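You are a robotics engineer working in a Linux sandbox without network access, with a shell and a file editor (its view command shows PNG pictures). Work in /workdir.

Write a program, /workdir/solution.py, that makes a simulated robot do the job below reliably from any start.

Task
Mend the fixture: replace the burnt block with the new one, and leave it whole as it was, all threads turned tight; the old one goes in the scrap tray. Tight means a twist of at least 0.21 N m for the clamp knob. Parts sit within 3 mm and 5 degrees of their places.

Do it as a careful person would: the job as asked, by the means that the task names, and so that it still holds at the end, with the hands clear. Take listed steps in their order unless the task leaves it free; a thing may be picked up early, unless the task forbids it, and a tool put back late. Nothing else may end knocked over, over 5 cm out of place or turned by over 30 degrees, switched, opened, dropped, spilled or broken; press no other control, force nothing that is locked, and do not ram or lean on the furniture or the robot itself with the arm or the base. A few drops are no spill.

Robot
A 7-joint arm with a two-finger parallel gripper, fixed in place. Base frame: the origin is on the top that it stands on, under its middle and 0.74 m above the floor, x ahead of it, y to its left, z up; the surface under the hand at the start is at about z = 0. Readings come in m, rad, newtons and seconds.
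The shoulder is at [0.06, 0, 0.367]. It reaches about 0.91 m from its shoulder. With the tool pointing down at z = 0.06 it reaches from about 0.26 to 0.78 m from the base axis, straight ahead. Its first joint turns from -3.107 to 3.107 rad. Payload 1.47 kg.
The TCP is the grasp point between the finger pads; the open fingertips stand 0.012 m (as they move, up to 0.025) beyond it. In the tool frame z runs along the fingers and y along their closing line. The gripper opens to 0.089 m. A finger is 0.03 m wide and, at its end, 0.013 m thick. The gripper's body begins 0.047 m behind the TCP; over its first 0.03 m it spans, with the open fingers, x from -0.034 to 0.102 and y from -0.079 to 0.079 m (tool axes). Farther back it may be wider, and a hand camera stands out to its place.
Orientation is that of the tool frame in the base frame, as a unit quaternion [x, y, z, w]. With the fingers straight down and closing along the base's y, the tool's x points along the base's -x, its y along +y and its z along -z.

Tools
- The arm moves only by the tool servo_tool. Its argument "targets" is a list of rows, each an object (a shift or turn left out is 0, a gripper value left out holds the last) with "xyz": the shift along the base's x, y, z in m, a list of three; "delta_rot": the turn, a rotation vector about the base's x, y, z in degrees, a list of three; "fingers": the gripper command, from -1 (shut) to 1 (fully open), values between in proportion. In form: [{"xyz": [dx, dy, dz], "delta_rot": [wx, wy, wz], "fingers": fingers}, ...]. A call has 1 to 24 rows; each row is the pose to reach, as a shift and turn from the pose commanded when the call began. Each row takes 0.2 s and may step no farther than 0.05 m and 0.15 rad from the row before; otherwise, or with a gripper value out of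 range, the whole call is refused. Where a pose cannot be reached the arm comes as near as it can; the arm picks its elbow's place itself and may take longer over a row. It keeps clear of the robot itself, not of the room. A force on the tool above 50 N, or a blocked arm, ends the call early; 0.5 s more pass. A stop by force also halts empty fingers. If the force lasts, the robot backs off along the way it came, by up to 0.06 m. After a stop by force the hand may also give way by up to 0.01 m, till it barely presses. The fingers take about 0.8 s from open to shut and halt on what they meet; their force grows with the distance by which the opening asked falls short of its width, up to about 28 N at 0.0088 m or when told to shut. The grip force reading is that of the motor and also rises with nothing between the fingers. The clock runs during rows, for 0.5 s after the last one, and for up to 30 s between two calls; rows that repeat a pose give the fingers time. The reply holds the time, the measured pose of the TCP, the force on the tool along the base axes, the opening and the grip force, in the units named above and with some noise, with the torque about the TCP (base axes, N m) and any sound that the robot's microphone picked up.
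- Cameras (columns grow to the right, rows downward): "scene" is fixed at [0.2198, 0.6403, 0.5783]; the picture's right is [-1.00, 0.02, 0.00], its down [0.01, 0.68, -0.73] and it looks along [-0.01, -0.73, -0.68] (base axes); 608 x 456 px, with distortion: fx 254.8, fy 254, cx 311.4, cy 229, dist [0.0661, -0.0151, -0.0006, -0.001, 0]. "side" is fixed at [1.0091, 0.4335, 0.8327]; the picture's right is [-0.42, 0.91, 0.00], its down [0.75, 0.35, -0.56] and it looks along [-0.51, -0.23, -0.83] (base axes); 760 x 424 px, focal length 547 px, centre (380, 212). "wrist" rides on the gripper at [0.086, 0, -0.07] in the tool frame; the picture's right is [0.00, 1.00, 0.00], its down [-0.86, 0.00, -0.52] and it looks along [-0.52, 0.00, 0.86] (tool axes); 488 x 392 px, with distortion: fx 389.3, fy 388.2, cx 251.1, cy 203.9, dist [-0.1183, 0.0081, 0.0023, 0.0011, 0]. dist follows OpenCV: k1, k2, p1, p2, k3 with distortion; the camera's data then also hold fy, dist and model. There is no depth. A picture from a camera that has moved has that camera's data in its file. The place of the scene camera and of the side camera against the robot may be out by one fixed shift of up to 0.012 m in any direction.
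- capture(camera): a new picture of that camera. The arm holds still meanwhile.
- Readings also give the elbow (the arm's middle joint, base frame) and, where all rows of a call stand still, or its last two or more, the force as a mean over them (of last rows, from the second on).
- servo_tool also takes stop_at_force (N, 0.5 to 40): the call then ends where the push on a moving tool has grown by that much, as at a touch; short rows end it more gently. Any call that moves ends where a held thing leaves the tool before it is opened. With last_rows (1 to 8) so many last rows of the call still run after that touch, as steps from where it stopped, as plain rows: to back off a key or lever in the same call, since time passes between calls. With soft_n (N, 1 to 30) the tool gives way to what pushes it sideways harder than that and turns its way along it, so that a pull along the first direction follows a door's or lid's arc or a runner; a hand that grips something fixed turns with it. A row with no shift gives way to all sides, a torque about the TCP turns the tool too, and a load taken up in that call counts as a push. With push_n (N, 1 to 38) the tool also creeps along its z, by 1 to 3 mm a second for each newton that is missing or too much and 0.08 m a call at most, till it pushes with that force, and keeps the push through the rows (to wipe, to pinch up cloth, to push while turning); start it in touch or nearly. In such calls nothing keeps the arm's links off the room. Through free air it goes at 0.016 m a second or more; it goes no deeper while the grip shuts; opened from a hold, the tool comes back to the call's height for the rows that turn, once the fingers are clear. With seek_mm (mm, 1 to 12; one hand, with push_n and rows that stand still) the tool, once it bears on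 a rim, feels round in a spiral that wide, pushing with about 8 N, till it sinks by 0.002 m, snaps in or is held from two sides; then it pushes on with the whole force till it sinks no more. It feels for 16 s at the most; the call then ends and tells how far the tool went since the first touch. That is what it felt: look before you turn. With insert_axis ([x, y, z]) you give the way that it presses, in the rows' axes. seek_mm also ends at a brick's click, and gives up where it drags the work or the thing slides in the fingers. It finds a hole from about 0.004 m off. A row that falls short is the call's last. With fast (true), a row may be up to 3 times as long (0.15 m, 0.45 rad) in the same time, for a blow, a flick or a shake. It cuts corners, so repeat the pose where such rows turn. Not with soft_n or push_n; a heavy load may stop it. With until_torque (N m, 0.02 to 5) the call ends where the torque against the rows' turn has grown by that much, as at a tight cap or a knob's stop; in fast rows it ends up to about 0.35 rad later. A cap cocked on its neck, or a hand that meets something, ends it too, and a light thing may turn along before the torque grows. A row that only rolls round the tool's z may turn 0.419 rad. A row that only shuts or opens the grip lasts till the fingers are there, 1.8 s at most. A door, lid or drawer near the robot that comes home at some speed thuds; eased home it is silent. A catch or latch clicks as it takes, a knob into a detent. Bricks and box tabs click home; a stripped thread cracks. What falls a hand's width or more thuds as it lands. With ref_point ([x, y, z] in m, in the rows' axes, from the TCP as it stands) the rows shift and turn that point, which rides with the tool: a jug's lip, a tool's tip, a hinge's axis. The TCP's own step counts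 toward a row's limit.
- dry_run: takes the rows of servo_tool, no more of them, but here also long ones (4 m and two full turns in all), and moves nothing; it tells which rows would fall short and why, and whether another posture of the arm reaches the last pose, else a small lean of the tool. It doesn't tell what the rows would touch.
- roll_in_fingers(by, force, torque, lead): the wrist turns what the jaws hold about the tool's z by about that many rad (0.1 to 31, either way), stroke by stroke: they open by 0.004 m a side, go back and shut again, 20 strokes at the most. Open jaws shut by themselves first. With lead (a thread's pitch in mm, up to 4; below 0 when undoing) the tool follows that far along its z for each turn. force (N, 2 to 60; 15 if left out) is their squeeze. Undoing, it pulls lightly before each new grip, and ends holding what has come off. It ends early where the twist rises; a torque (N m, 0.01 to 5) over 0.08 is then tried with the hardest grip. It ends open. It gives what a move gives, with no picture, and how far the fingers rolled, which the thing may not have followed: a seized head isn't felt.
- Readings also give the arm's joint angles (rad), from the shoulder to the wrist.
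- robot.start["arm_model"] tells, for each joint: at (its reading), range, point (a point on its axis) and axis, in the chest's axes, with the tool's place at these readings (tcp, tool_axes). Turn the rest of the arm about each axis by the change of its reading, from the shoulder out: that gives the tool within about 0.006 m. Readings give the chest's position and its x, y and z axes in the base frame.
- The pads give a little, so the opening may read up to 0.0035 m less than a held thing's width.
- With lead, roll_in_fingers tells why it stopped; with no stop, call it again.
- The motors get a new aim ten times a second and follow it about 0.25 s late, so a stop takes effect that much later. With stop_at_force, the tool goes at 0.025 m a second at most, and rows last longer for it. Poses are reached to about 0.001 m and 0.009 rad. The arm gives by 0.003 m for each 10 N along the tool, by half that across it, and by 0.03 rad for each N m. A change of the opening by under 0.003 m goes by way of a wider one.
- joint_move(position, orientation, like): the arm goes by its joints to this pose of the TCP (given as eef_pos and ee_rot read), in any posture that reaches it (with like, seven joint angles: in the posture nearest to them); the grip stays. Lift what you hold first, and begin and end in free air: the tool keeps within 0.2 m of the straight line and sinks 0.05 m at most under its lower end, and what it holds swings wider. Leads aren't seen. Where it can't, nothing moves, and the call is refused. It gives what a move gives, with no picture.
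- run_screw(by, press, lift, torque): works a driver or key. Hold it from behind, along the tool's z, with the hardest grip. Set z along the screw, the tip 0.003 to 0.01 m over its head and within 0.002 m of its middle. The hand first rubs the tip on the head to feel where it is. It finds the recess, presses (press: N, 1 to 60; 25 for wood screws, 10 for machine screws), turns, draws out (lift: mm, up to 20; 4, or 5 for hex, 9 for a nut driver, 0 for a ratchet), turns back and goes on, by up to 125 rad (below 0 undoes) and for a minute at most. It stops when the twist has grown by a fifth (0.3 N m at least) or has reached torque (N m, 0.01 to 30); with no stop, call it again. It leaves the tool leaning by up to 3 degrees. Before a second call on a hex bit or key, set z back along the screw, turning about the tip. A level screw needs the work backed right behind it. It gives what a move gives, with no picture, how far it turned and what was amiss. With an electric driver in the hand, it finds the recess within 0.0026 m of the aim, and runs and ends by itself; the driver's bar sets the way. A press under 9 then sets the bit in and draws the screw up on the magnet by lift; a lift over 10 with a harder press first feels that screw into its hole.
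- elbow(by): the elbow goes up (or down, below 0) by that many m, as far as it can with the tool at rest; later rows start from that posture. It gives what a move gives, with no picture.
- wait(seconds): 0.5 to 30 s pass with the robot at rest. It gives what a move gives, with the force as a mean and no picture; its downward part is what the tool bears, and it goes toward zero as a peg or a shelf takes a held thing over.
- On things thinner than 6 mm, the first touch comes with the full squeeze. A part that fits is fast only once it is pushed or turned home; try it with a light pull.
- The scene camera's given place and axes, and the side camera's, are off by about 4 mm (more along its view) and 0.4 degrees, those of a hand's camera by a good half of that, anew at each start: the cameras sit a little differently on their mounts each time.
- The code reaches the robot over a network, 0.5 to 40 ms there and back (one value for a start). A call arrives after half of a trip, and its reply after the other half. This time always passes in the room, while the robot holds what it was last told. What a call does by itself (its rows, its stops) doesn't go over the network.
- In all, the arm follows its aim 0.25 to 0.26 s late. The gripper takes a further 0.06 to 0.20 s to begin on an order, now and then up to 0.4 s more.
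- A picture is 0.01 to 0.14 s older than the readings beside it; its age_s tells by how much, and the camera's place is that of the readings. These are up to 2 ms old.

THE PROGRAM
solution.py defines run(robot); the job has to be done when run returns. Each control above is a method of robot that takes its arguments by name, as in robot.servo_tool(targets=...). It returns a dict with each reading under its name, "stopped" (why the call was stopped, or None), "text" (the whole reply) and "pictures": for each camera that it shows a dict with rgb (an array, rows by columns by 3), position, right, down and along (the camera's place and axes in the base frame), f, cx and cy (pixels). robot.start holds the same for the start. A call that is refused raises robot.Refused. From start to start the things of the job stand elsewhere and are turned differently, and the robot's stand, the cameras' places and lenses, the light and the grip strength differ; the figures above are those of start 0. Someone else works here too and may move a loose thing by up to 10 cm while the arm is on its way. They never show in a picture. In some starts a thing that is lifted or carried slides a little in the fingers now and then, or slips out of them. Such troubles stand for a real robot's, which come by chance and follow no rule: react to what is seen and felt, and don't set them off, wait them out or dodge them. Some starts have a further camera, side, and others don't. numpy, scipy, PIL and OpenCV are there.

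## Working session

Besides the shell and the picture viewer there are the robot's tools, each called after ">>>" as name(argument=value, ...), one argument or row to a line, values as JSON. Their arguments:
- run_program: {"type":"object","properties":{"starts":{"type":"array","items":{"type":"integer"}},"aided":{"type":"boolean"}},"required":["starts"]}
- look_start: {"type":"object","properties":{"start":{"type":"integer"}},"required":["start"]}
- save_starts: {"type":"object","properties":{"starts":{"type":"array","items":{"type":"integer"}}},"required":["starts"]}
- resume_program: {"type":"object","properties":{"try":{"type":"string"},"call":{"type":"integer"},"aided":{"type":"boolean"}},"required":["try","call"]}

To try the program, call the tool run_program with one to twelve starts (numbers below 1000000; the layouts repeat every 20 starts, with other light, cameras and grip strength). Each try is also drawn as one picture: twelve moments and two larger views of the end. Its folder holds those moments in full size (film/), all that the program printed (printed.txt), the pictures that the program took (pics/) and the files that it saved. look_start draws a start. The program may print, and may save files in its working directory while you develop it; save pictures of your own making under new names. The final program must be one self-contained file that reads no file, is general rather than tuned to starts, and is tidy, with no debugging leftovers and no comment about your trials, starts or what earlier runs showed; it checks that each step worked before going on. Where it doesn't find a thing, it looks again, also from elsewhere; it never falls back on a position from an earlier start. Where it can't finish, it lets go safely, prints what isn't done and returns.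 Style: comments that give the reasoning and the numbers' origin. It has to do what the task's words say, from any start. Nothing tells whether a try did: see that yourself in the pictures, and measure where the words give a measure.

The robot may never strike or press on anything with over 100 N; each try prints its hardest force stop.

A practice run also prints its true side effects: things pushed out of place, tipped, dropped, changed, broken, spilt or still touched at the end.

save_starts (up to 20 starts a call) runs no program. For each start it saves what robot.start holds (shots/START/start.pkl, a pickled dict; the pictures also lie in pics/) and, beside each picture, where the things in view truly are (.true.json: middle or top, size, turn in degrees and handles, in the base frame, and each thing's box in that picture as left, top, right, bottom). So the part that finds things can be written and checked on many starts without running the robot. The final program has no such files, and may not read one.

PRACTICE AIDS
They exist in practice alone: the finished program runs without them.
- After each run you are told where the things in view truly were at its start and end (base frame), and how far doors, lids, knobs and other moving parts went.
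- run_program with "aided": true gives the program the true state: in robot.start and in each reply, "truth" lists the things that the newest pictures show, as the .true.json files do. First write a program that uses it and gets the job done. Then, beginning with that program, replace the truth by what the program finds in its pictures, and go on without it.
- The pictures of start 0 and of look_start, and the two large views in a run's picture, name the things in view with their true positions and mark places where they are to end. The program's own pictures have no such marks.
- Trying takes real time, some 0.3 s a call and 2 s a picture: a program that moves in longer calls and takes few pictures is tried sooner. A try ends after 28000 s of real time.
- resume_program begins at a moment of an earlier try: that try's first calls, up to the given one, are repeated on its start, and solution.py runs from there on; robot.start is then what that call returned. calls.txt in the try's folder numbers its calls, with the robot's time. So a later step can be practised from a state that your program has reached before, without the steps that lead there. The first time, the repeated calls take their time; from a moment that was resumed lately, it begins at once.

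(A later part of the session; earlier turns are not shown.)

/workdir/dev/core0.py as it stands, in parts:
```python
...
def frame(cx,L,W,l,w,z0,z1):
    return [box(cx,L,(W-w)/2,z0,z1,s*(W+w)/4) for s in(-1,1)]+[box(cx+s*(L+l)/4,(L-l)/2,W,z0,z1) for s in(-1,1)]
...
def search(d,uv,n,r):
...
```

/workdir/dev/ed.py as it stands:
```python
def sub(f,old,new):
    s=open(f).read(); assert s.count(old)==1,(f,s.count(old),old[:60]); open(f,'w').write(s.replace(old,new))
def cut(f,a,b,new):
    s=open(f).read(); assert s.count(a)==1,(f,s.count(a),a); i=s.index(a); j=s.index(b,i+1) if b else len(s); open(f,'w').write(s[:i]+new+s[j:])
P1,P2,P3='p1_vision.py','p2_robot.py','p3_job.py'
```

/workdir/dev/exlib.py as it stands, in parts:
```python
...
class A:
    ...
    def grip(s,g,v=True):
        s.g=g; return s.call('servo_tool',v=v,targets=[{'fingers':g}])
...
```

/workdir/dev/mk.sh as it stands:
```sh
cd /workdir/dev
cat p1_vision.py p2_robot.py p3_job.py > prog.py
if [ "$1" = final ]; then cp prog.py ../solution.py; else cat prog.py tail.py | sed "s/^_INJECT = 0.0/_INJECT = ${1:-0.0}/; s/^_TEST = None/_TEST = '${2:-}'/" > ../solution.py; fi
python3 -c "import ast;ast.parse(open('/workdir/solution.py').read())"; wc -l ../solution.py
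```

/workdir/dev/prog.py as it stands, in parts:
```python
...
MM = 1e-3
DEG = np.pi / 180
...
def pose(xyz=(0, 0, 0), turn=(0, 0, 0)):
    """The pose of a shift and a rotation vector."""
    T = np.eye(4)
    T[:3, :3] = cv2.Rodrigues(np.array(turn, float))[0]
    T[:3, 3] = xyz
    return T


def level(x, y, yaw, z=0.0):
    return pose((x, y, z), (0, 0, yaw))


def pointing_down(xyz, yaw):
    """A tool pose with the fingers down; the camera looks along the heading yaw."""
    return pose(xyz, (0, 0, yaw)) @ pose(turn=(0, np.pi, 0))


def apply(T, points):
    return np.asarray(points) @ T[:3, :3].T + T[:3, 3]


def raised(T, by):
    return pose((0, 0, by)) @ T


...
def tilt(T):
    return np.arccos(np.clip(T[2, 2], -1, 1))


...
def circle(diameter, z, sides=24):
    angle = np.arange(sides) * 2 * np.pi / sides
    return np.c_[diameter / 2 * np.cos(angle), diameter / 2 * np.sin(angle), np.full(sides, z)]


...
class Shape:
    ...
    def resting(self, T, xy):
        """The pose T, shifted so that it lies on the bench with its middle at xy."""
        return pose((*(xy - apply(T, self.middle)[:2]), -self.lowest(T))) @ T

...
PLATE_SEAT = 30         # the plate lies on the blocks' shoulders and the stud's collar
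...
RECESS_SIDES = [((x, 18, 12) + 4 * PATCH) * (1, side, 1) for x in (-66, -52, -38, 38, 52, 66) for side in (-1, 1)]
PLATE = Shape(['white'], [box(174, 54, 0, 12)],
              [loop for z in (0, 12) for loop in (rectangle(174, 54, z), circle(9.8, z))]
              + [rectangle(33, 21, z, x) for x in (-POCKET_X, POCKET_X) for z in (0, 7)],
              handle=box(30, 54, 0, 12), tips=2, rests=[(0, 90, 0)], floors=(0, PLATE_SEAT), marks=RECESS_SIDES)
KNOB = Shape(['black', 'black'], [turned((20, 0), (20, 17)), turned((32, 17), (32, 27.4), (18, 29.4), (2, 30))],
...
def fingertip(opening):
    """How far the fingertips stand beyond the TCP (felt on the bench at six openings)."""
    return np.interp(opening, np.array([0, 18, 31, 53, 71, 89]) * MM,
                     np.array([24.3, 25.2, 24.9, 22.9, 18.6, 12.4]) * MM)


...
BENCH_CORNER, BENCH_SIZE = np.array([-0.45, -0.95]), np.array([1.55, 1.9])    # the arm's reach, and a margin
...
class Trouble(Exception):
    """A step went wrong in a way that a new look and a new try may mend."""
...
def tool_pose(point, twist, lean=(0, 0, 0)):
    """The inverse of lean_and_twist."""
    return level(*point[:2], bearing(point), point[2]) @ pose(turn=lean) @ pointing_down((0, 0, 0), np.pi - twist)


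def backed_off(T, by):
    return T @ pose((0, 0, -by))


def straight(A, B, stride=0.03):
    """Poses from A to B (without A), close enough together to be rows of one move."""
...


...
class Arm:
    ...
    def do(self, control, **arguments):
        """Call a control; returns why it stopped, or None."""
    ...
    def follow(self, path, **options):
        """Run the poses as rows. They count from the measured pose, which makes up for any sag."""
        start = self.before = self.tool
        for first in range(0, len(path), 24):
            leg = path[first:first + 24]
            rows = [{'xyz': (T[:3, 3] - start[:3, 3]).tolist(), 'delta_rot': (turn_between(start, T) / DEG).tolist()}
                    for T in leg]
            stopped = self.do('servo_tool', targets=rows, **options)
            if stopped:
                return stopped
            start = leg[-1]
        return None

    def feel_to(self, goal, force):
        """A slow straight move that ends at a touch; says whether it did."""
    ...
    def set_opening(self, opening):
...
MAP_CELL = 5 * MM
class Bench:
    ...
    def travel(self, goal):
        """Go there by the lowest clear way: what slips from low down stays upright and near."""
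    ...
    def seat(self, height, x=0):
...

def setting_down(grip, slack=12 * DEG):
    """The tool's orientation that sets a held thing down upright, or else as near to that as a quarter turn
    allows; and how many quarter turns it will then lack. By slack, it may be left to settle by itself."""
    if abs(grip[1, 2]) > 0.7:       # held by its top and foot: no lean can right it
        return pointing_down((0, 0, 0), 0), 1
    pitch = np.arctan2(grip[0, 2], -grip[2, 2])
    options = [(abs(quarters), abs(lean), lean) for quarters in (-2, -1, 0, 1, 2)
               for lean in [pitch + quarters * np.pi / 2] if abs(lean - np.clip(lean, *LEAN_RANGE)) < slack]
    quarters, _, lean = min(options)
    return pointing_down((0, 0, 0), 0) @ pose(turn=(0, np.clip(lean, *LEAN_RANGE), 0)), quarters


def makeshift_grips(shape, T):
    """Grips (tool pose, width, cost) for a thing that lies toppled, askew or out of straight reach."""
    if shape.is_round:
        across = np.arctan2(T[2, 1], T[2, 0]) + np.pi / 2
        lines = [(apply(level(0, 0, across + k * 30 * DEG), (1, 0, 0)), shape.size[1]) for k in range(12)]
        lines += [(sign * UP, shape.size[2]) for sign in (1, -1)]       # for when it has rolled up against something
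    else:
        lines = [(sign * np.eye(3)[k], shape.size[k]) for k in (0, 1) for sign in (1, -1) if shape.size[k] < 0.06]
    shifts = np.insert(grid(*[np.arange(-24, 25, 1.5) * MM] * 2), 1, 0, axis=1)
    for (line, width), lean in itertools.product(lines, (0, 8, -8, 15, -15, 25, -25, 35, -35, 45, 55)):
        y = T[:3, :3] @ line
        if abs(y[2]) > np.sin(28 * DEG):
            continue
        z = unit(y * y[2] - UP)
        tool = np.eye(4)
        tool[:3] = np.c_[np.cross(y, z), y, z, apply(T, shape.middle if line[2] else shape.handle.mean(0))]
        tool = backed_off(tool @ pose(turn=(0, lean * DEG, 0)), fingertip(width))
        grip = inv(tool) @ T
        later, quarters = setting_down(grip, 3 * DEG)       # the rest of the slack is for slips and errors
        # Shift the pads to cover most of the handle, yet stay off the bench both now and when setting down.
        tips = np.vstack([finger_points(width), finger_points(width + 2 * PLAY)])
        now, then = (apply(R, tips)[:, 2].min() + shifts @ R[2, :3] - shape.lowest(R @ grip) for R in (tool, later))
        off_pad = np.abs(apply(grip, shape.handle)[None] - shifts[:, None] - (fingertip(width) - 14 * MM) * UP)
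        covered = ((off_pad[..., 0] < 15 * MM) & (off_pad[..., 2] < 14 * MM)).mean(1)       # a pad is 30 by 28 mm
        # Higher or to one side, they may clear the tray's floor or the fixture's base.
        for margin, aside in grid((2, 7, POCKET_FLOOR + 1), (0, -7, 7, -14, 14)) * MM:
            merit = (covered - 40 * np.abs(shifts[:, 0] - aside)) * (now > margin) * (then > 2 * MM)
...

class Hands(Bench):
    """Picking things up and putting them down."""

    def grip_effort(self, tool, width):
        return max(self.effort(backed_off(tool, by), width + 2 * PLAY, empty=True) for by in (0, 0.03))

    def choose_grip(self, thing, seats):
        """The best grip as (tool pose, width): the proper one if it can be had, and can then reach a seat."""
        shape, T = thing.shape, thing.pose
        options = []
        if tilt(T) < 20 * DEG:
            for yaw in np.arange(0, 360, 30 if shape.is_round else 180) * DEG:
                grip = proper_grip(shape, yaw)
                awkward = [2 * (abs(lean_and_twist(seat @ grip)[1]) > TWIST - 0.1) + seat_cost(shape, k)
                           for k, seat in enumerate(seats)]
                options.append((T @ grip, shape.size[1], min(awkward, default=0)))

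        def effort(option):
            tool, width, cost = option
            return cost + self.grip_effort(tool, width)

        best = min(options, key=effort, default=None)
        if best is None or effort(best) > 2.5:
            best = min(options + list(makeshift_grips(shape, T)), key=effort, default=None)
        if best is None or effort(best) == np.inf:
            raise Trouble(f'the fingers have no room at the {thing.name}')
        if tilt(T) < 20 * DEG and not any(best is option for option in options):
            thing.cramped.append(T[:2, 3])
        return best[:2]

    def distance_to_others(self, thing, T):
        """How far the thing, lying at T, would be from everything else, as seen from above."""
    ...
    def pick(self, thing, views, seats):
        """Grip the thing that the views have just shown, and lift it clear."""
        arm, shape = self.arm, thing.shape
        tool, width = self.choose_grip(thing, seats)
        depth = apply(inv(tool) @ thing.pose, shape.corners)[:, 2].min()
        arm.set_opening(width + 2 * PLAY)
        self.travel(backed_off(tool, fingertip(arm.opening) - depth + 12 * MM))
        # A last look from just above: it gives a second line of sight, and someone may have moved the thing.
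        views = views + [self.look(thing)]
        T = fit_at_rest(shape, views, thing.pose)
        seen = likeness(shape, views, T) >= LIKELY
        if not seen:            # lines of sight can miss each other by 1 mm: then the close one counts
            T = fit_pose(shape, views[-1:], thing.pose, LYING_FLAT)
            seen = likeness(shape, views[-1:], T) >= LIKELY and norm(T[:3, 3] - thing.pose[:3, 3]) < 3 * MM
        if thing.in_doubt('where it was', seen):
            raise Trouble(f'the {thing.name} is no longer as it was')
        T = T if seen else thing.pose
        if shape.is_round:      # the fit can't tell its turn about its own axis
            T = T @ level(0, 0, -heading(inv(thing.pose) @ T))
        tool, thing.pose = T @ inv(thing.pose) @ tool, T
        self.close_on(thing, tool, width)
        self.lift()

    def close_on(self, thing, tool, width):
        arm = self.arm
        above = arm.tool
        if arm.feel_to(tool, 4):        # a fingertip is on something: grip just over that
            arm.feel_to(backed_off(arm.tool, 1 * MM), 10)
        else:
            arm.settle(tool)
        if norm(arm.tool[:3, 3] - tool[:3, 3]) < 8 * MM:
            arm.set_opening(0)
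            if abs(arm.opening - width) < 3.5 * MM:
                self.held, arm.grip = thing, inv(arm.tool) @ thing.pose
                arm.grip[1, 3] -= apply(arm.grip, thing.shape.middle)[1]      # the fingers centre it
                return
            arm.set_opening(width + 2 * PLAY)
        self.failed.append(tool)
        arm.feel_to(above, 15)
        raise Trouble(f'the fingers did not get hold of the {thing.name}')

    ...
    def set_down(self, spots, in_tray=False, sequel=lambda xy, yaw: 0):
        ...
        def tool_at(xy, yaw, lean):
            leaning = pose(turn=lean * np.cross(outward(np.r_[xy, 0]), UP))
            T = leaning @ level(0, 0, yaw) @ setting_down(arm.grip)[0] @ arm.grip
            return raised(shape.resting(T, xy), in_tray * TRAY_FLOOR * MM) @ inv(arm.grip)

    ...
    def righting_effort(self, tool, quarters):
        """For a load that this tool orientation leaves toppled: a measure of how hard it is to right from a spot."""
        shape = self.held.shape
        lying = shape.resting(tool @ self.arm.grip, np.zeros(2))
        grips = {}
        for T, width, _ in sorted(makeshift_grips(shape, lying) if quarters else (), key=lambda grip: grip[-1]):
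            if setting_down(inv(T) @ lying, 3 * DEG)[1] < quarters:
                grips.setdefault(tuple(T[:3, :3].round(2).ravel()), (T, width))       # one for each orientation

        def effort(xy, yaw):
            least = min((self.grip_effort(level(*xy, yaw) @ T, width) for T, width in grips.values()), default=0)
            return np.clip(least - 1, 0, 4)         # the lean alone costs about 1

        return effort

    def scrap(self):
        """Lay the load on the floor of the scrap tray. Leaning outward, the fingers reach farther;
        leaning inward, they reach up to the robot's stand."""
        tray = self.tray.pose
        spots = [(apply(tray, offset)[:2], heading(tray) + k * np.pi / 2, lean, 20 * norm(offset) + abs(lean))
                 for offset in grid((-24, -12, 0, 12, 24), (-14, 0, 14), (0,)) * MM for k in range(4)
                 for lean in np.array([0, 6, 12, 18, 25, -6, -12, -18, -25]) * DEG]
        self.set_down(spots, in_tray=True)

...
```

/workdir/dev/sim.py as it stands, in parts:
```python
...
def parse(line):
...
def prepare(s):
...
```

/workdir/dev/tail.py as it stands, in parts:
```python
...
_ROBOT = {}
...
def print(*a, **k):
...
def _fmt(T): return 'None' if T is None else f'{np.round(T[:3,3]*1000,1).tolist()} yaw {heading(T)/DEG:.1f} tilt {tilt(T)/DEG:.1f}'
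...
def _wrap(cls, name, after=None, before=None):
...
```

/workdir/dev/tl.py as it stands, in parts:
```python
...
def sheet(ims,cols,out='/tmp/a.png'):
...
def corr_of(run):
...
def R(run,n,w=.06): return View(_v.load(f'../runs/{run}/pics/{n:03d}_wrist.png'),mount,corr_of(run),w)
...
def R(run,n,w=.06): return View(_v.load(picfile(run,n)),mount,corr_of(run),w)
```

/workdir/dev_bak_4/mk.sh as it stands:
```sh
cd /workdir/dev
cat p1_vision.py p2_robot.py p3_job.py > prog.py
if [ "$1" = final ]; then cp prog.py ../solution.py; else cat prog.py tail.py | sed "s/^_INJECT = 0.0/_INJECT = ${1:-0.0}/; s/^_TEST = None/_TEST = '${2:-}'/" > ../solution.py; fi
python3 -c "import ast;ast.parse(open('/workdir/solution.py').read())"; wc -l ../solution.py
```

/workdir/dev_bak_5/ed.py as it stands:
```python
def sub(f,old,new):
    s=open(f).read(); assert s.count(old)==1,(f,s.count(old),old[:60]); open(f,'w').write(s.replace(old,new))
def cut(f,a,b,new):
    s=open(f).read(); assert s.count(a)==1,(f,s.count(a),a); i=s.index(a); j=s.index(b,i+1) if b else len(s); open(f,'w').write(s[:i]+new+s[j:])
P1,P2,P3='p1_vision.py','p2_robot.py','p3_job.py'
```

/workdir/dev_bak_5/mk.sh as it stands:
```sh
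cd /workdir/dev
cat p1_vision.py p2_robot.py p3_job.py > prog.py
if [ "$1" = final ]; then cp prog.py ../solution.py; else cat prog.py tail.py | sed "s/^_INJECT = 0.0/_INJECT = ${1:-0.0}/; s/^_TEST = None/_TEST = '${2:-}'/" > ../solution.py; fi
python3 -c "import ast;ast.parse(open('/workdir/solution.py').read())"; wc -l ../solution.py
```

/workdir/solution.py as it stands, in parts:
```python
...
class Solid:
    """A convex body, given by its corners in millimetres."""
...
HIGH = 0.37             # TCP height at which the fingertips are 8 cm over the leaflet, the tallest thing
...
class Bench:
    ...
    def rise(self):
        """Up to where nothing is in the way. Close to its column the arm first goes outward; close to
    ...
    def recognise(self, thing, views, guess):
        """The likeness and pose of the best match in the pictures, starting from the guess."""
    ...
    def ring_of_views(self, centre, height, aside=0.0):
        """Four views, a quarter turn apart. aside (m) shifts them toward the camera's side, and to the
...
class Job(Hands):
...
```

```bash
cd /workdir/dev; for s in 241 246 257; do grep "recognise.* guide plate\|close_on guide\|let_go guide" ../runs/043_start$s/log.txt | cut -c1-150 | sed -n '2,10p'; echo; done; cat > t24.py <<'EOF'
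from tl import *
ims=[]
for run in ('043_start241','043_start246','043_start257'):
    caps=[int(l.split()[0]) for l in open(f'../runs/{run}/calls.txt') if 'capture' in l]
    ims+=[R(run,n).rgb for n in caps[-2:]]
sheet([ims[i] for i in (0,2,4,1,3,5)],3)
EOF
python3 t24.py
```

```text
 #72 close_on guide plate [250.4, 481.0, 30.0] yaw 90.0 tilt 0.0 ERR [0.4, 1.0, -0.0] dyaw -0.0 truetilt 0 lean [-0.  0.  0.] twist -0.38 w 0.054
 #84 recognise1 guide plate 0.79 [141.3, 501.5, 12.0] yaw 91.5 tilt 180.0 ERR [0.3, 0.5, -0.0] dyaw -0.5 truetilt 180
 #87 recognise1 guide plate 0.75 [140.8, 501.4, 12.0] yaw 91.7 tilt 180.0 ERR [-0.2, 0.4, -0.0] dyaw -0.3 truetilt 180
 #87 recognise2 guide plate 0.87 [141.0, 501.5, 11.9] yaw 91.6 tilt 180.0 ERR [0.0, 0.5, -0.1] dyaw -0.4 truetilt 180
 #192 recognise1 guide plate 0.87 [140.9, 501.4, 12.0] yaw 91.6 tilt 180.0 ERR [-0.1, 0.4, 0.0] dyaw -0.4 truetilt 180
 #194 recognise1 guide plate 0.78 [141.3, 501.6, 12.0] yaw 91.7 tilt 180.0 ERR [0.3, 0.6, -0.0] dyaw -0.3 truetilt 180
 #194 recognise2 guide plate 0.89 [141.1, 501.5, 12.0] yaw 91.7 tilt 180.0 ERR [0.1, 0.5, -0.0] dyaw -0.3 truetilt 180
 #199 recognise1 guide plate 0.89 [158.9, 434.6, 12.0] yaw 92.0 tilt 180.0 ERR [-0.1, 0.6, 0.0] dyaw 0.0 truetilt 180
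 #201 recognise1 guide plate 0.77 [159.2, 434.7, 12.0] yaw 92.1 tilt 180.0 ERR [0.2, 0.7, -0.0] dyaw 0.1 truetilt 180

 #71 close_on guide plate [470.1, 199.8, 30.0] yaw -0.0 tilt 0.0 ERR [0.1, -0.2, 0.0] dyaw -0.0 truetilt 0 lean [ 0.  0. -0.] twist 0.45 w 0.054
 #80 let_go guide plate [615.0, 113.2, -0.1] yaw 0.1 tilt 0.1
 #84 recognise1 guide plate 1.00 [615.1, 112.7, -0.0] yaw -0.0 tilt 0.0 ERR [0.1, -0.3, -0.0] dyaw -0.0 truetilt 0
 #171 recognise1 guide plate 0.75 [615.0, 112.7, -0.0] yaw -0.1 tilt 0.0 ERR [0.0, -0.3, -0.0] dyaw -0.1 truetilt 0
 #173 recognise1 guide plate 0.87 [615.1, 112.6, -0.0] yaw -0.0 tilt 0.0 ERR [0.1, -0.4, -0.0] dyaw -0.0 truetilt 0
 #176 close_on guide plate [615.1, 112.8, 0.0] yaw 0.0 tilt 0.0 ERR [0.1, -0.2, 0.0] dyaw 0.0 truetilt 0 lean [-0. -0.  0.] twist 0.20 w 0.054
 #187 recognise1 guide plate 0.59 [549.6, 93.2, 12.0] yaw -4.0 tilt 180.0 ERR [-0.4, -0.8, 0.0] dyaw 0.0 truetilt 180
 #190 recognise1 guide plate 0.85 [549.9, 93.4, 12.0] yaw -4.2 tilt 180.0 ERR [-0.1, -0.6, -0.0] dyaw -0.2 truetilt 180
 #190 recognise2 guide plate 0.71 [549.8, 93.3, 12.0] yaw -4.1 tilt 180.0 ERR [-0.2, -0.7, -0.0] dyaw -0.1 truetilt 180

 #73 close_on guide plate [249.9, -520.0, 30.0] yaw 89.9 tilt 0.0 ERR [-0.1, -0.0, 0.0] dyaw -0.1 truetilt 0 lean [ 0.  0. -0.] twist 0.35 w 0.054
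 #83 recognise1 guide plate 0.89 [132.4, -555.9, 0.0] yaw 75.8 tilt 0.0 ERR [-0.6, 0.1, 0.0] dyaw -0.2 truetilt 0
 #86 recognise1 guide plate 0.99 [132.7, -556.1, 0.0] yaw 75.8 tilt 0.0 ERR [-0.3, -0.1, 0.0] dyaw -0.2 truetilt 0
 #164 recognise1 guide plate 1.00 [132.7, -556.2, 0.0] yaw 75.8 tilt 0.0 ERR [-0.3, -0.2, 0.0] dyaw -0.2 truetilt 0
 #167 close_on guide plate [132.7, -555.9, 0.0] yaw 75.8 tilt 0.0 ERR [-0.3, 0.1, 0.0] dyaw -0.2 truetilt 0 lean [-0.  0.  0.] twist 0.38 w 0.054
 #181 recognise1 guide plate 0.13 [275.3, -487.9, -0.0] yaw 88.0 tilt 0.0 ERR [121.3, 50.1, -21.0] dyaw -12.0 truetilt 90
 #185 recognise1 guide plate 0.16 [487.7, -405.7, 12.0] yaw 89.8 tilt 180.0 ERR [333.7, 132.3, -21.0] dyaw -10.2 truetilt 90
 #187 recognise1 guide plate 0.05 [271.8, -505.1, 12.0] yaw 127.2 tilt 180.0 ERR [117.8, 32.9, -21.0] dyaw 27.2 truetilt 90
 #203 recognise1 guide plate 0.67 [150.0, -553.2, 27.0] yaw 99.8 tilt 90.0 ERR [1.9, -14.2, -0.0] dyaw -0.2 truetilt 90
```

View /tmp/a.png

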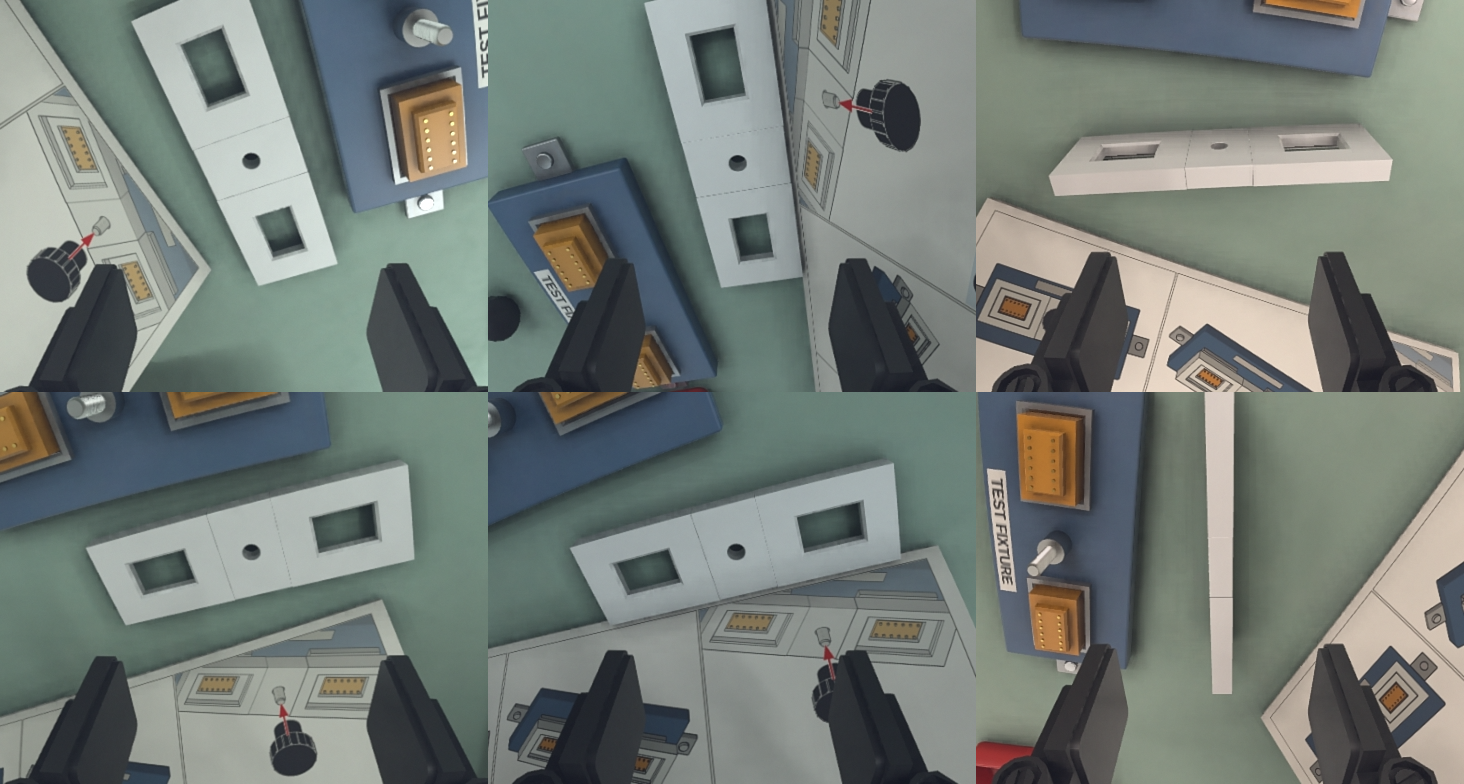

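```bash
cd /workdir/dev; cat > /tmp/e.py <<'EOF'
from ed import *
sub(P1,"tips=2, rests=[(0, 90, 0)], floors=(0, PLATE_SEAT), marks=RECESS_SIDES)","tips=2, rests=[(0, 90, 0), (90, 0, 0)], floors=(0, PLATE_SEAT),\n              marks=RECESS_SIDES)")
cut(P3,'def setting_down(grip, slack','    pitch = np.arctan2(grip[0, 2]','''def setting_down(shape, grip, slack=12 * DEG):
    """The tool's orientation that sets a held thing down upright, or else as near to that as a quarter turn
    allows; and how many quarter turns it will then lack. By slack, it may be left to settle by itself."""
    if abs(grip[1, 2]) > 0.7:       # held by top and foot; the plate, on its edge, lies down from 13 degrees on
        return pointing_down((0, 0, 0), 0) @ pose(turn=(-25 * DEG * np.sign(grip[1, 2]) * (shape is PLATE), 0, 0)), 1
''')
s=open(P3).read()
s=s.replace("setting_down(grip, 3 * DEG)       # the rest of the slack is for slips and errors","setting_down(shape, grip, 3 * DEG)        # the rest of the slack is for slips and errors")
s=s.replace("setting_down(arm.grip)","setting_down(shape, arm.grip)")
open(P3,'w').write(s)
sub(P3,'''        lines = [(sign * np.eye(3)[k], shape.size[k]) for k in (0, 1) for sign in (1, -1) if shape.size[k] < 0.06]
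''','''        axes = (1, 2) if shape is PLATE else (0, 1)
        lines = [(sign * np.eye(3)[k], shape.size[k]) for k in axes for sign in (1, -1)]
''')
sub(P3,'''class Hands(Bench):''','''def distinct(grips):
    """The cheapest of these grips for each orientation of the tool."""
    return {tuple(grip[0][:3, :3].round(2).ravel()): grip for grip in sorted(grips, key=lambda grip: -grip[-1])}.values()


class Hands(Bench):''')
cut(P3,'''        grips = {}
''','''    def scrap(self):''','''        grips = [(T, width) for T, width, _ in distinct(makeshift_grips(shape, lying) if quarters else ())
                 if setting_down(shape, inv(T) @ lying, 3 * DEG)[1] < quarters]

        def effort(xy, yaw):
            least = min((self.grip_effort(level(*xy, yaw) @ T, width) for T, width in grips), default=0)
            return np.clip(least - 1, 0, 4)         # the lean alone costs about 1

        return effort

''')
sub(P3,'''        """The best grip as (tool pose, width): the proper one if it can be had, and can then reach a seat."""''','''        """The best grip, if any, as (tool pose, width): the proper one if it can be had, and can then reach a seat."""''')
sub(P3,'''            raise Trouble(f'the fingers have no room at the {thing.name}')
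        if tilt''','''            return None
        if tilt''')
sub(P3,'''        tool, width = self.choose_grip(thing, seats)
''','''        grip = self.choose_grip(thing, seats)
        if grip is None:
            return self.drag(thing)
        tool, width = grip
''')
sub(P3,'''    def close_on(self, thing, tool, width):''','''    def drag(self, thing):
        """The fingers have no room round the thing: their shut tips draw it by its top to where they have."""
        arm, shape, T = self.arm, thing.shape, thing.pose
        middle, grips = apply(T, shape.middle), distinct(makeshift_grips(shape, T))
        top = np.r_[middle[:2], apply(T, shape.corners)[:, 2].max() + 12 * MM]
        tool = min((backed_off(tool_pose(top, twist, (0, -lean * DEG, 0)), fingertip(0)) for lean in (0, 15, 30, -15)
                    for twist in np.arange(-150, 151, 30) * DEG), key=lambda tool: self.effort(tool, 0))
        gap = min(self.distance_to_others(thing, T), 3 * MM) - 0.5 * MM

        def effort(shift):
            way = [pose(share * shift) for share in np.linspace(0, 1, 8)]
            if any(self.distance_to_others(thing, S @ T) < gap or self.effort(S @ tool, 0) == np.inf for S in way):
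                return np.inf
            cells = ((apply(way[-1] @ T, shape.points)[:, :2] - BENCH_CORNER) / MAP_CELL).round().astype(int)
            room = min(self.distance_to_others(thing, way[-1] @ T), 0.04)
            return (min((cost + self.grip_effort(way[-1] @ G, width) for G, width, cost in grips), default=0)
                    + 15 * norm(shift) - 50 * room - 10 * self.free[tuple(cells.T)].mean())

        shifts = np.vstack([circle(2 * length, 0) for length in (25, 50, 90, 140)]) * MM
        thing.pose = None           # it is no obstacle to itself
        efforts = [effort(shift) for shift in shifts]
        thing.pose, shift = T, shifts[np.argmin(efforts)]
        if min(efforts) == np.inf:
            raise Trouble(f'the fingers have no room at the {thing.name}')
        arm.set_opening(0)
        self.travel(tool)
        if arm.feel_to(raised(tool, middle[2] - top[2]), 3):
            arm.do('servo_tool', targets=[{}] * 5, push_n=8)
            arm.follow(straight(arm.tool, pose(shift) @ arm.tool, 6 * MM), push_n=8)
            thing.pose = pose(shift) @ T
        arm.feel_to(raised(arm.tool, 25 * MM), 20)

    def close_on(self, thing, tool, width):''')
EOF
PYTHONPATH=. python3 /tmp/e.py; grep -n "setting_down" p3_job.py sim.py tail.py | cut -c1-170
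cat >> tail.py <<'EOF'
_wrap(Hands, 'drag', lambda s, r, thing: _b.print(f"#{_ROBOT['n']} dragged {thing.name} to {_fmt(thing.pose)}"), lambda s, thing: print(f" #{_ROBOT['n']} drag {thing.name} from {_fmt(thing.pose)}"))
if _TEST == 'drag':
    _choose = Hands.choose_grip
    def _choose3(self, thing, seats):
        if thing.pose[2, 3] < 0.01 and thing.name not in _ROBOT.setdefault('dr', set()):
            _ROBOT['dr'].add(thing.name); return None
        return _choose(self, thing, seats)
    Hands.choose_grip = _choose3
EOF
bash mk.sh 0.3; awk 'length>120' prog.py
cat > t24.py <<'EOF'
from tl import *
for sgn in (1,-1):
    T=PLATE.resting(pose(turn=(sgn*90*DEG,0,0)),np.array([.4,0.1]))
    t=time.time(); G=list(distinct(makeshift_grips(PLATE,T))); 
    for tool,w,c in sorted(G,key=lambda g:g[2])[:3]:
        g=inv(tool)@T; later,q=setting_down(PLATE,g); print(sgn,len(G),w,round(c,2),tool[:3,3].round(3),'plate tilt when set down',round(tilt(later@g)/DEG),q)
EOF
python3 t24.py
```

```text
p3_job.py:19:def setting_down(shape, grip, slack=12 * DEG):
p3_job.py:50:        later, quarters = setting_down(shape, grip, 3 * DEG)        # the rest of the slack is for slips and errors
p3_job.py:238:            T = leaning @ level(0, 0, yaw) @ setting_down(shape, arm.grip)[0] @ arm.grip
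p3_job.py:276:        tool, quarters = setting_down(shape, arm.grip)
p3_job.py:313:                 if setting_down(shape, inv(T) @ lying, 3 * DEG)[1] < quarters]
tail.py:138:        global setting_down
tail.py:139:        knob = self.knob; _choose = Hands.choose_grip; _down = setting_down
tail.py:148:        setting_down = lambda grip: (pointing_down((0, 0, 0), 0) @ pose(turn=(0, -35 * DEG, 0)), 0)
tail.py:149:        self.park(); setting_down = _down
2007 ../solution.py
    return {tuple(grip[0][:3, :3].round(2).ravel()): grip for grip in sorted(grips, key=lambda grip: -grip[-1])}.values()
1 22 0.012 9.2 [0.398 0.1   0.038] plate tilt when set down 65 1
1 22 0.012 9.2 [0.393 0.1   0.038] plate tilt when set down 65 1
1 22 0.012 9.2 [0.407 0.1   0.038] plate tilt when set down 65 1
-1 22 0.012 9.2 [0.402 0.1   0.038] plate tilt when set down 65 1
-1 22 0.012 9.2 [0.398 0.1   0.038] plate tilt when set down 65 1
-1 22 0.012 9.2 [0.407 0.1   0.038] plate tilt when set down 65 1
```

```bash
cd /workdir/dev; cat > /tmp/e.py <<'EOF'
from ed import *
sub(P3,"    return {tuple(grip[0][:3, :3].round(2).ravel()): grip for grip in sorted(grips, key=lambda grip: -grip[-1])}.values()","    dearest_first = sorted(grips, key=lambda grip: -grip[-1])\n    return {tuple(grip[0][:3, :3].round(2).ravel()): grip for grip in dearest_first}.values()")
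sub('tail.py',"setting_down = lambda grip:","setting_down = lambda shape, grip, s=0:")
EOF
PYTHONPATH=. python3 /tmp/e.py; bash mk.sh 0.3; awk 'length>120' prog.py
```

```text
2008 ../solution.py
```

>>> run_program(
  starts=[241,246,257,231],
  aided=true,
)

```text
start 241: the program ran to its end; ended at 1309 s after 509 calls; force stops 0; side effects: none; picture: runs/044_start241/film.png
truly, at the start (base frame, m): block middle [0.25, 0.428, 0.026], turned 90.0 degrees; block middle [0.278, 0.273, 0.013], turned 7.0 degrees; guide plate middle [0.25, 0.48, 0.036], turned 90.0 degrees; clamp knob middle [0.25, 0.48, 0.057], turned 90.0 degrees; burnt block middle [0.25, 0.532, 0.026], turned 90.0 degrees; scrap top [0.24, 0.752, 0.004], turned 103.0 degrees; fixture leaflet middle [-0.019, 0.557, 0.133], turned 99.0 degrees
truly, at the end (base frame, m): block middle [0.25, 0.428, 0.026], turned 90.0 degrees; block middle [0.251, 0.532, 0.026], turned 90.0 degrees; guide plate middle [0.251, 0.48, 0.036], turned 89.0 degrees; clamp knob middle [0.25, 0.48, 0.057], turned -63.0 degrees; burnt block middle [0.241, 0.748, 0.014], turned 105.0 degrees; scrap top [0.24, 0.752, 0.004], turned 103.0 degrees; fixture leaflet middle [-0.014, 0.572, 0.133], turned 99.0 degrees; exchange stand middle [0.339, 0.253, 0.005], turned 90.0 degrees
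#58 inj knob z 0.088
#83 inj guide plate z 0.089
#101 inj burnt block z 0.055
#170 inj new block z 0.091
#263 inj guide plate z 0.125
#279 the fingers did not get hold of the guide plate; trying again
#417 inj knob z 0.085
#508 The fixture is mended; the knob took 0.39 N m.
cpu 272 calls 509

start 246: the program ran to its end; ended at 895 s after 360 calls; force stops 0; side effects: none; picture: runs/044_start246/film.png
truly, at the start (base frame, m): block middle [0.522, 0.2, 0.026], turned -180.0 degrees; block middle [0.74, -0.007, 0.01], turned -166.0 degrees; guide plate middle [0.47, 0.2, 0.036], turned -180.0 degrees; clamp knob middle [0.47, 0.2, 0.057], turned -180.0 degrees; burnt block middle [0.418, 0.2, 0.026], turned -180.0 degrees; scrap top [0.279, 0.227, 0.004], turned -177.0 degrees; fixture leaflet middle [0.442, -0.022, 0.133], turned 176.0 degrees
truly, at the end (base frame, m): block middle [0.522, 0.2, 0.026], turned 180.0 degrees; block middle [0.418, 0.2, 0.026], turned 180.0 degrees; guide plate middle [0.47, 0.199, 0.036], turned 180.0 degrees; clamp knob middle [0.47, 0.2, 0.057], turned -51.0 degrees; burnt block middle [0.282, 0.225, 0.014], turned 6.0 degrees; scrap top [0.279, 0.227, 0.004], turned -177.0 degrees; fixture leaflet middle [0.442, -0.022, 0.133], turned 176.0 degrees; scrap tray middle [0.279, 0.227, 0.014], turned -177.0 degrees
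#57 inj knob z 0.090
#110 inj burnt block z 0.067
#133 inj new block z 0.055
#149 the new block has turned in the fingers; trying again
#196 inj guide plate z 0.085
#359 The fixture is mended; the knob took 0.38 N m.
cpu 105 calls 360

start 257: the program ran to its end; ended at 1019 s after 419 calls; force stops 0; side effects: none; picture: runs/044_start257/film.png
truly, at the start (base frame, m): block middle [0.25, -0.572, 0.026], turned 90.0 degrees; block middle [0.197, -0.681, 0.01], turned 81.0 degrees; guide plate middle [0.25, -0.52, 0.036], turned 90.0 degrees; clamp knob middle [0.25, -0.52, 0.057], turned 90.0 degrees; burnt block middle [0.25, -0.468, 0.026], turned 90.0 degrees; scrap top [0.292, -0.233, 0.004], turned 95.0 degrees; fixture leaflet middle [-0.058, -0.556, 0.133], turned 73.0 degrees; scrap tray middle [0.292, -0.233, 0.014], turned 95.0 degrees
truly, at the end (base frame, m): block middle [0.25, -0.572, 0.026], turned 90.0 degrees; block middle [0.25, -0.468, 0.026], turned 90.0 degrees; guide plate middle [0.25, -0.521, 0.036], turned 89.0 degrees; clamp knob middle [0.25, -0.52, 0.057], turned -178.0 degrees; burnt block middle [0.291, -0.233, 0.014], turned 93.0 degrees; scrap top [0.292, -0.233, 0.004], turned 95.0 degrees; fixture leaflet middle [-0.058, -0.556, 0.133], turned 73.0 degrees; exchange stand middle [0.266, -0.775, 0.005], turned 85.0 degrees
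#64 inj knob z 0.090
#91 inj guide plate z 0.061
#112 inj burnt block z 0.067
#152 inj burnt block z 0.068
#198 the guide plate is no longer as it was; trying again
#212 inj guide plate z 0.037
#280 inj knob z 0.085
#341 the hand did not get to [ 0.25 -0.52  0.1 ]: no way there is clear; trying again
#418 The fixture is mended; the knob took 0.38 N m.
cpu 164 calls 419

start 231: the program ran to its end; ended at 913 s after 358 calls; force stops 0; side effects: none; picture: runs/044_start231/film.png
truly, at the start (base frame, m): block middle [0.472, 0.25, 0.026], turned -180.0 degrees; block middle [0.667, 0.131, 0.01], turned 39.0 degrees; guide plate middle [0.42, 0.25, 0.036], turned -180.0 degrees; clamp knob middle [0.42, 0.25, 0.057], turned -180.0 degrees; burnt block middle [0.368, 0.25, 0.026], turned -180.0 degrees; scrap top [0.16, 0.29, 0.004], turned 160.0 degrees; scrap tray middle [0.16, 0.29, 0.014], turned 160.0 degrees
truly, at the end (base frame, m): block middle [0.472, 0.25, 0.026], turned 180.0 degrees; block middle [0.368, 0.25, 0.026], turned 0.0 degrees; guide plate middle [0.421, 0.251, 0.036], turned 180.0 degrees; clamp knob middle [0.42, 0.25, 0.057], turned 93.0 degrees; burnt block middle [0.153, 0.272, 0.014], turned -108.0 degrees; scrap top [0.159, 0.291, 0.004], turned 160.0 degrees; exchange stand middle [0.585, 0.132, 0.005], turned -177.0 degrees; fixture leaflet middle [0.449, -0.062, 0.133], turned -171.0 degrees; scrap tray middle [0.159, 0.291, 0.014], turned 160.0 degrees
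#82 inj guide plate z 0.061
#107 inj burnt block z 0.069
#124 LOST burnt block z 0.041
#144 inj burnt block z 0.109
#195 inj new block z 0.093
#251 inj guide plate z 0.035
#357 The fixture is mended; the knob took 0.38 N m.
cpu 89 calls 358
```

```bash
cd /workdir/dev; grep -n "recognise2 guide\|close_on guide\|let_go guide\|grip guide\|trying\|passed its limit" ../runs/044_start241/log.txt | cut -c1-175 | sed -n 1,40p
cat > mkres.py <<'EOF'
# dev: build a solution.py that goes on from the state of earlier runs
import sys,re,subprocess
from sim import *
S=[]
for run in sys.argv[1:]:
    L=open(f'../runs/{run}/log.txt').read().split('\n'); k=[i for i,l in enumerate(L) if l.startswith(' survey: frame')][0]
    last=lambda name:parse([l for l in L if re.search(f'(recognise.|let_go) {name}',l)][-1])
    def full(name):
        l=[l for l in L if re.search(f'recognise. {name}',l)][-1]; m=re.search(r'\[(.*?)\] yaw (\S+) tilt (\S+)',l); x=eval(m[1])
        return (level(x[0]*MM,x[1]*MM,float(m[2])*DEG,x[2]*MM)@pose(turn=(float(m[3])*DEG,0,0))).tolist()
    caps=[int(l.split()[0]) for l in open(f'../runs/{run}/calls.txt') if 'capture' in l]
    s=int(run.split('start')[1])%20; o,free=prepare(s)
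    S.append(dict(frame=parse(L[k]).tolist(),leaf=parse(L[k+1]).tolist(),tray=last('scrap tray').tolist(),plate=full('guide plate'),knob=full('knob'),burnt=full('burnt block'),
      pocket=int(L[k+3].split('pocket')[1]),corr=corr_of(run).tolist(),outline=(o.corners[ConvexHull(o.corners).vertices]/MM).tolist(),at=R(run,caps[-1]).given[:3,3].tolist()))
    print(run,caps[-1])
subprocess.run('bash mk.sh',shell=True)
open('../solution.py','a').write(f'''
_S={S!r}
def _res(self):
    d=min(_S,key=lambda d:norm(np.array(d['at'])-self.overviews[-1].given[:3,3])); A=np.array
    self.frame=A(d['frame']); self.leaflet.pose=A(d['leaf']); self.tray.pose=A(d['tray']); self.plate.pose=A(d['plate']); self.knob.pose=A(d['knob']); self.burnt.pose=A(d['burnt'])
    self.pocket=d['pocket']; self.arm.correction=A(d['corr']); self.outline=Solid(d['outline'])
    self.new.pose,self.sound.pose=self.seat(16,self.pocket),self.seat(16,-self.pocket)
    self.rise(); self.ring_of_views(self.frame[:3,3],HIGH)
_steps=Job.steps
Job.steps=lambda self:[('resume',lambda:_res(self))]+_steps(self)[-2:-1]
''')
EOF
python3 mkres.py 043_start241 043_start246 043_start257 042_start231 041_start226
```

```text
43:the knob has slipped out of the fingers; trying again
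66: #75 close_on guide plate [250.1, 480.0, 28.9] yaw 90.2 tilt 0.0 ERR [0.1, -0.0, -1.1] dyaw 0.2 truetilt 0 lean [-0.  0.  0.] twist -0.38 w 0.054
70:the guide plate has slipped out of the fingers; trying again
78: #88 recognise2 guide plate 0.79 [149.0, 504.2, 11.9] yaw 89.3 tilt 180.0 ERR [0.0, 0.2, -0.1] dyaw 0.3 truetilt 180
93:the burnt block has slipped out of the fingers; trying again
157:the new block has slipped out of the fingers; trying again
209: #223 recognise2 guide plate 0.91 [149.1, 504.3, 12.0] yaw 89.4 tilt 180.0 ERR [0.1, 0.3, -0.0] dyaw 0.4 truetilt 180
213: #226 close_on guide plate [149.1, 505.7, 11.9] yaw 89.3 tilt 180.0 ERR [0.1, 1.7, -0.1] dyaw 0.3 truetilt 180 lean [-5. 35.  0.] twist -0.16 w 0.054
219: #237 grip guide plate True [-3.9 -0.1 25.9] pitch 145.5 ERR [-0.3, 1.4, -0.0] dyaw 9.9 truetilt 90
221: #239 let_go guide plate [149.0, 468.5, 87.1] yaw -112.7 tilt 89.7
229: #245 recognise2 guide plate 0.75 [149.6, 479.5, 87.0] yaw 64.2 tilt 90.0 ERR [0.6, 0.5, -0.0] dyaw -24.8 truetilt 90
234: #250 close_on guide plate [149.3, 479.4, 87.0] yaw 141.2 tilt 90.0 ERR [0.3, 0.4, -0.0] dyaw 52.2 truetilt 90 lean [ 10. -54.   0.] twist -0.19 w 0.054
238:the guide plate has slipped out of the fingers; trying again
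247: #269 recognise2 guide plate 0.88 [151.5, 534.8, 12.0] yaw 77.6 tilt 180.0 ERR [0.5, -0.2, -0.0] dyaw -0.4 truetilt 180
254: #276 close_on guide plate [151.3, 534.5, 11.9] yaw 77.6 tilt 180.0 ERR [0.3, -0.5, -0.1] dyaw -0.4 truetilt 180 lean [ -3. -55.   0.] twist 0.05 w 0.054
257:the fingers did not get hold of the guide plate; trying again
266: #285 recognise2 guide plate 0.78 [151.5, 534.6, 12.0] yaw 77.7 tilt 180.0 ERR [0.5, -0.4, -0.0] dyaw -0.3 truetilt 180
270: #288 close_on guide plate [151.6, 534.7, 12.0] yaw 77.7 tilt 180.0 ERR [0.6, -0.3, -0.0] dyaw -0.3 truetilt 180 lean [-0.  0.  0.] twist 0.04 w 0.054
275: #300 grip guide plate True [ 0.7 -0.1 14.3] pitch -179.1 ERR [0.2, 1.2, -0.9] dyaw 0.5 truetilt 180
277: #302 let_go guide plate [150.1, 449.6, 12.1] yaw 92.9 tilt 179.9
285: #308 recognise2 guide plate 0.89 [150.5, 449.2, 12.0] yaw 92.9 tilt 180.0 ERR [0.5, 0.2, -0.0] dyaw -0.1 truetilt 180
290: #313 close_on guide plate [150.4, 450.5, 12.0] yaw 92.9 tilt 180.0 ERR [0.4, 1.5, -0.0] dyaw -0.1 truetilt 180 lean [-8. 34.  0.] twist -0.24 w 0.054
296: #320 grip guide plate True [-4.6 -0.  25.6] pitch 145.5 ERR [0.3, 1.0, 0.4] dyaw -85.9 truetilt 90
298: #322 let_go guide plate [149.1, 469.9, 87.2] yaw -173.9 tilt 89.9
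306: #328 recognise2 guide plate 0.66 [149.6, 469.3, 87.0] yaw 41.4 tilt 90.0 ERR [-0.2, 0.2, -0.0] dyaw -36.6 truetilt 90
311: #332 close_on guide plate [149.5, 469.3, 87.0] yaw 52.1 tilt 90.0 ERR [-0.2, 0.2, -0.0] dyaw -25.9 truetilt 90 lean [ 1. 35. -0.] twist 0.02 w 0.054
317: #341 grip guide plate True [-11.4  -0.1  32.8] pitch 55.5 ERR [-0.3, 0.1, -0.6] dyaw -0.2 truetilt 0
319: #343 let_go guide plate [194.6, 309.7, -0.1] yaw -41.9 tilt 0.4
329: #354 close_on guide plate [196.3, 308.7, -0.1] yaw -41.8 tilt 0.0 ERR [0.3, -0.3, -0.1] dyaw 0.2 truetilt 0 lean [ 0. -0.  0.] twist 1.88 w 0.054
335: #362 grip guide plate True [-0.4 -0.1 24.8] pitch 0.4 ERR [0.2, 0.2, -1.4] dyaw 0.0 truetilt 0
339: #376 let_go guide plate [250.6, 480.4, 29.9] yaw 89.9 tilt 0.2
380:the knob has slipped out of the fingers; trying again
2008 ../solution.py
043_start241 257
043_start246 250
043_start257 263
042_start231 342
041_start226 420
```

```bash
cd /workdir/dev; sed -n '236,260p' ../runs/044_start241/log.txt | cut -c1-230; grep -A1 "survey: frame" ../runs/044_start241/log.txt | tail -1
```

```text
   #259 t=649.9 servo_tool {} [0.149, 0.4496, 0.1032] j7 -0.03 force: [-0.6, -0.3, 0.8] | mean force: [-0.25, -0.11, 0.23] | wrist_torque: [0.0, -0.06, 0.03] | width: 0.054 | grasp_force: 28.1
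   #263 t=656.5 servo_tool {} [0.1482, 0.4651, 0.1581] j7 0.11 force: [-0.1, -0.3, -0.1] | mean force: [0.15, -0.14, -0.16] | wrist_torque: [0.02, -0.02, -0.01] | width: 0.0001 | grasp_force: 22.7
the guide plate has slipped out of the fingers; trying again
   #264 t=658.0 servo_tool {} [0.1482, 0.4651, 0.158] j7 0.11 force: [0.0, -0.2, -0.6] | mean force: [-0.1, 0.02, -0.08] | wrist_torque: [0.0, 0.04, 0.01] | width: 0.0597 | grasp_force: 0.1
   #265 at [0.1513, 0.4578, 0.1359] [0.782, 0.38, 0.586, 2.244, -0.375, 0.609, 0.372] lack 0.005
   #266 t=661.4 elbow {'by': 0.007791695799704621} [0.1513, 0.4579, 0.1361] j7 0.31 force: [0.1, -0.5, -0.1] | wrist_torque: [0.02, 0.02, 0.01] | width: 0.0597 | grasp_force: 0.1
      like 0.05 edges 0.06 colour 0.49
 #267 recognise1 guide plate 0.87 [151.3, 534.9, 12.0] yaw 77.6 tilt 180.0 ERR [0.3, -0.1, -0.0] dyaw -0.4 truetilt 180
   #268 at [0.1553, 0.5339, 0.1363] [1.232, 0.515, 0.173, 1.941, -0.143, 0.696, 1.665] lack 0.002
      like 0.73 edges 0.73 colour 0.88
 #269 recognise1 guide plate 0.73 [151.6, 534.5, 12.0] yaw 77.8 tilt 180.0 ERR [0.6, -0.5, -0.0] dyaw -0.2 truetilt 180
 #269 recognise2 guide plate 0.88 [151.5, 534.8, 12.0] yaw 77.6 tilt 180.0 ERR [0.5, -0.2, -0.0] dyaw -0.4 truetilt 180
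   #270 t=684.4 servo_tool {} [0.1553, 0.5338, 0.1362] j7 1.67 force: [0.5, 0.6, 0.3] | mean force: [-0.01, -0.06, 0.08] | wrist_torque: [0.0, -0.03, 0.01] | width: 0.0741 | grasp_force: 0.0
   #272 at [0.1332, 0.4549, 0.0701] [2.154, 1.141, -0.641, 2.583, 0.017, -1.293, 0.74] lack 0.047
   #273 t=692.6 elbow {'by': 0.04977652625489365} [0.1333, 0.4548, 0.0702] j7 0.74 force: [0.6, 0.7, -0.3] | wrist_torque: [0.0, 0.01, 0.0] | width: 0.0741 | grasp_force: 0.1 | out of reach, approached as far as the arm can: row 1
   #274 t=693.4 elbow {'by': 0.04983351472164432} [0.1333, 0.4548, 0.0702] j7 0.74 force: [1.4, -0.2, -0.4] | wrist_torque: [0.0, -0.01, 0.02] | width: 0.0741 | grasp_force: 0.0 | out of reach, approached as far as the arm can: ro
   #275 t=694.2 elbow {'by': 0.04983351472164432} [0.1333, 0.4548, 0.0702] j7 0.74 force: [0.1, -0.2, -0.6] | wrist_torque: [0.03, 0.03, 0.0] | width: 0.0741 | grasp_force: 0.1 | out of reach, approached as far as the arm can: row
      like 0.84 edges 0.84 colour 0.86
 #276 close_on guide plate [151.3, 534.5, 11.9] yaw 77.6 tilt 180.0 ERR [0.3, -0.5, -0.1] dyaw -0.4 truetilt 180 lean [ -3. -55.   0.] twist 0.05 w 0.054
   #278 t=701.6 servo_tool {'stop_at_force': 6} [0.1411, 0.5121, 0.0425] j7 1.03 force: [1.0, -0.2, 1.2] | wrist_torque: [0.04, 0.03, 0.02] | width: 0.0741 | grasp_force: 0.1 | the forearm leant on something, up to 51 N | hardest 
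   #278 settled [-5.9 -2.9 15.2] [0.8 0.4 0.1]
the fingers did not get hold of the guide plate; trying again
   #280 at [0.1543, 0.5343, 0.1353] [0.892, 0.586, 0.543, 1.929, -0.44, 0.74, 1.297] lack 0.009
   #281 t=710.9 elbow {'by': 0.012077718810369672} [0.1543, 0.5344, 0.1352] j7 1.19 force: [0.8, -0.8, -0.3] | wrist_torque: [-0.02, -0.01, -0.03] | width: 0.0741 | grasp_force: 0.0 | hardest press of base, trunk or arm so far: 51
      like 0.82 edges 0.82 colour 0.87
  leaflet [-23.6, 564.4, -0.0] yaw 99.0 tilt 0.0 
```

>>> resume_program(
  try="043_start241",
  call=257,
  aided=true,
)

```text
start 241: the program ran to its end; ended at 964 s after 54 calls; force stops 0; side effects: none; picture: runs/045_start241/film.png
truly, at the start (base frame, m): block middle [0.25, 0.428, 0.026], turned 90.0 degrees; block middle [0.278, 0.273, 0.013], turned 7.0 degrees; guide plate middle [0.25, 0.48, 0.036], turned 90.0 degrees; clamp knob middle [0.25, 0.48, 0.057], turned 90.0 degrees; burnt block middle [0.25, 0.532, 0.026], turned 90.0 degrees; scrap top [0.24, 0.752, 0.004], turned 103.0 degrees; fixture leaflet middle [-0.019, 0.557, 0.133], turned 99.0 degrees
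truly, at the end (base frame, m): block middle [0.25, 0.428, 0.026], turned 90.0 degrees; block middle [0.251, 0.532, 0.026], turned 90.0 degrees; guide plate middle [0.251, 0.479, 0.036], turned 90.0 degrees; clamp knob middle [0.427, 0.462, 0.015], turned 148.0 degrees; burnt block middle [0.236, 0.758, 0.014], turned 106.0 degrees; scrap top [0.24, 0.752, 0.004], turned 103.0 degrees; fixture leaflet middle [-0.019, 0.557, 0.133], turned 99.0 degrees; exchange stand middle [0.339, 0.253, 0.005], turned 90.0 degrees
#53 Stopped: 'Job' object has no attribute 'torque'. Not done: .
cpu 16 calls 54
```

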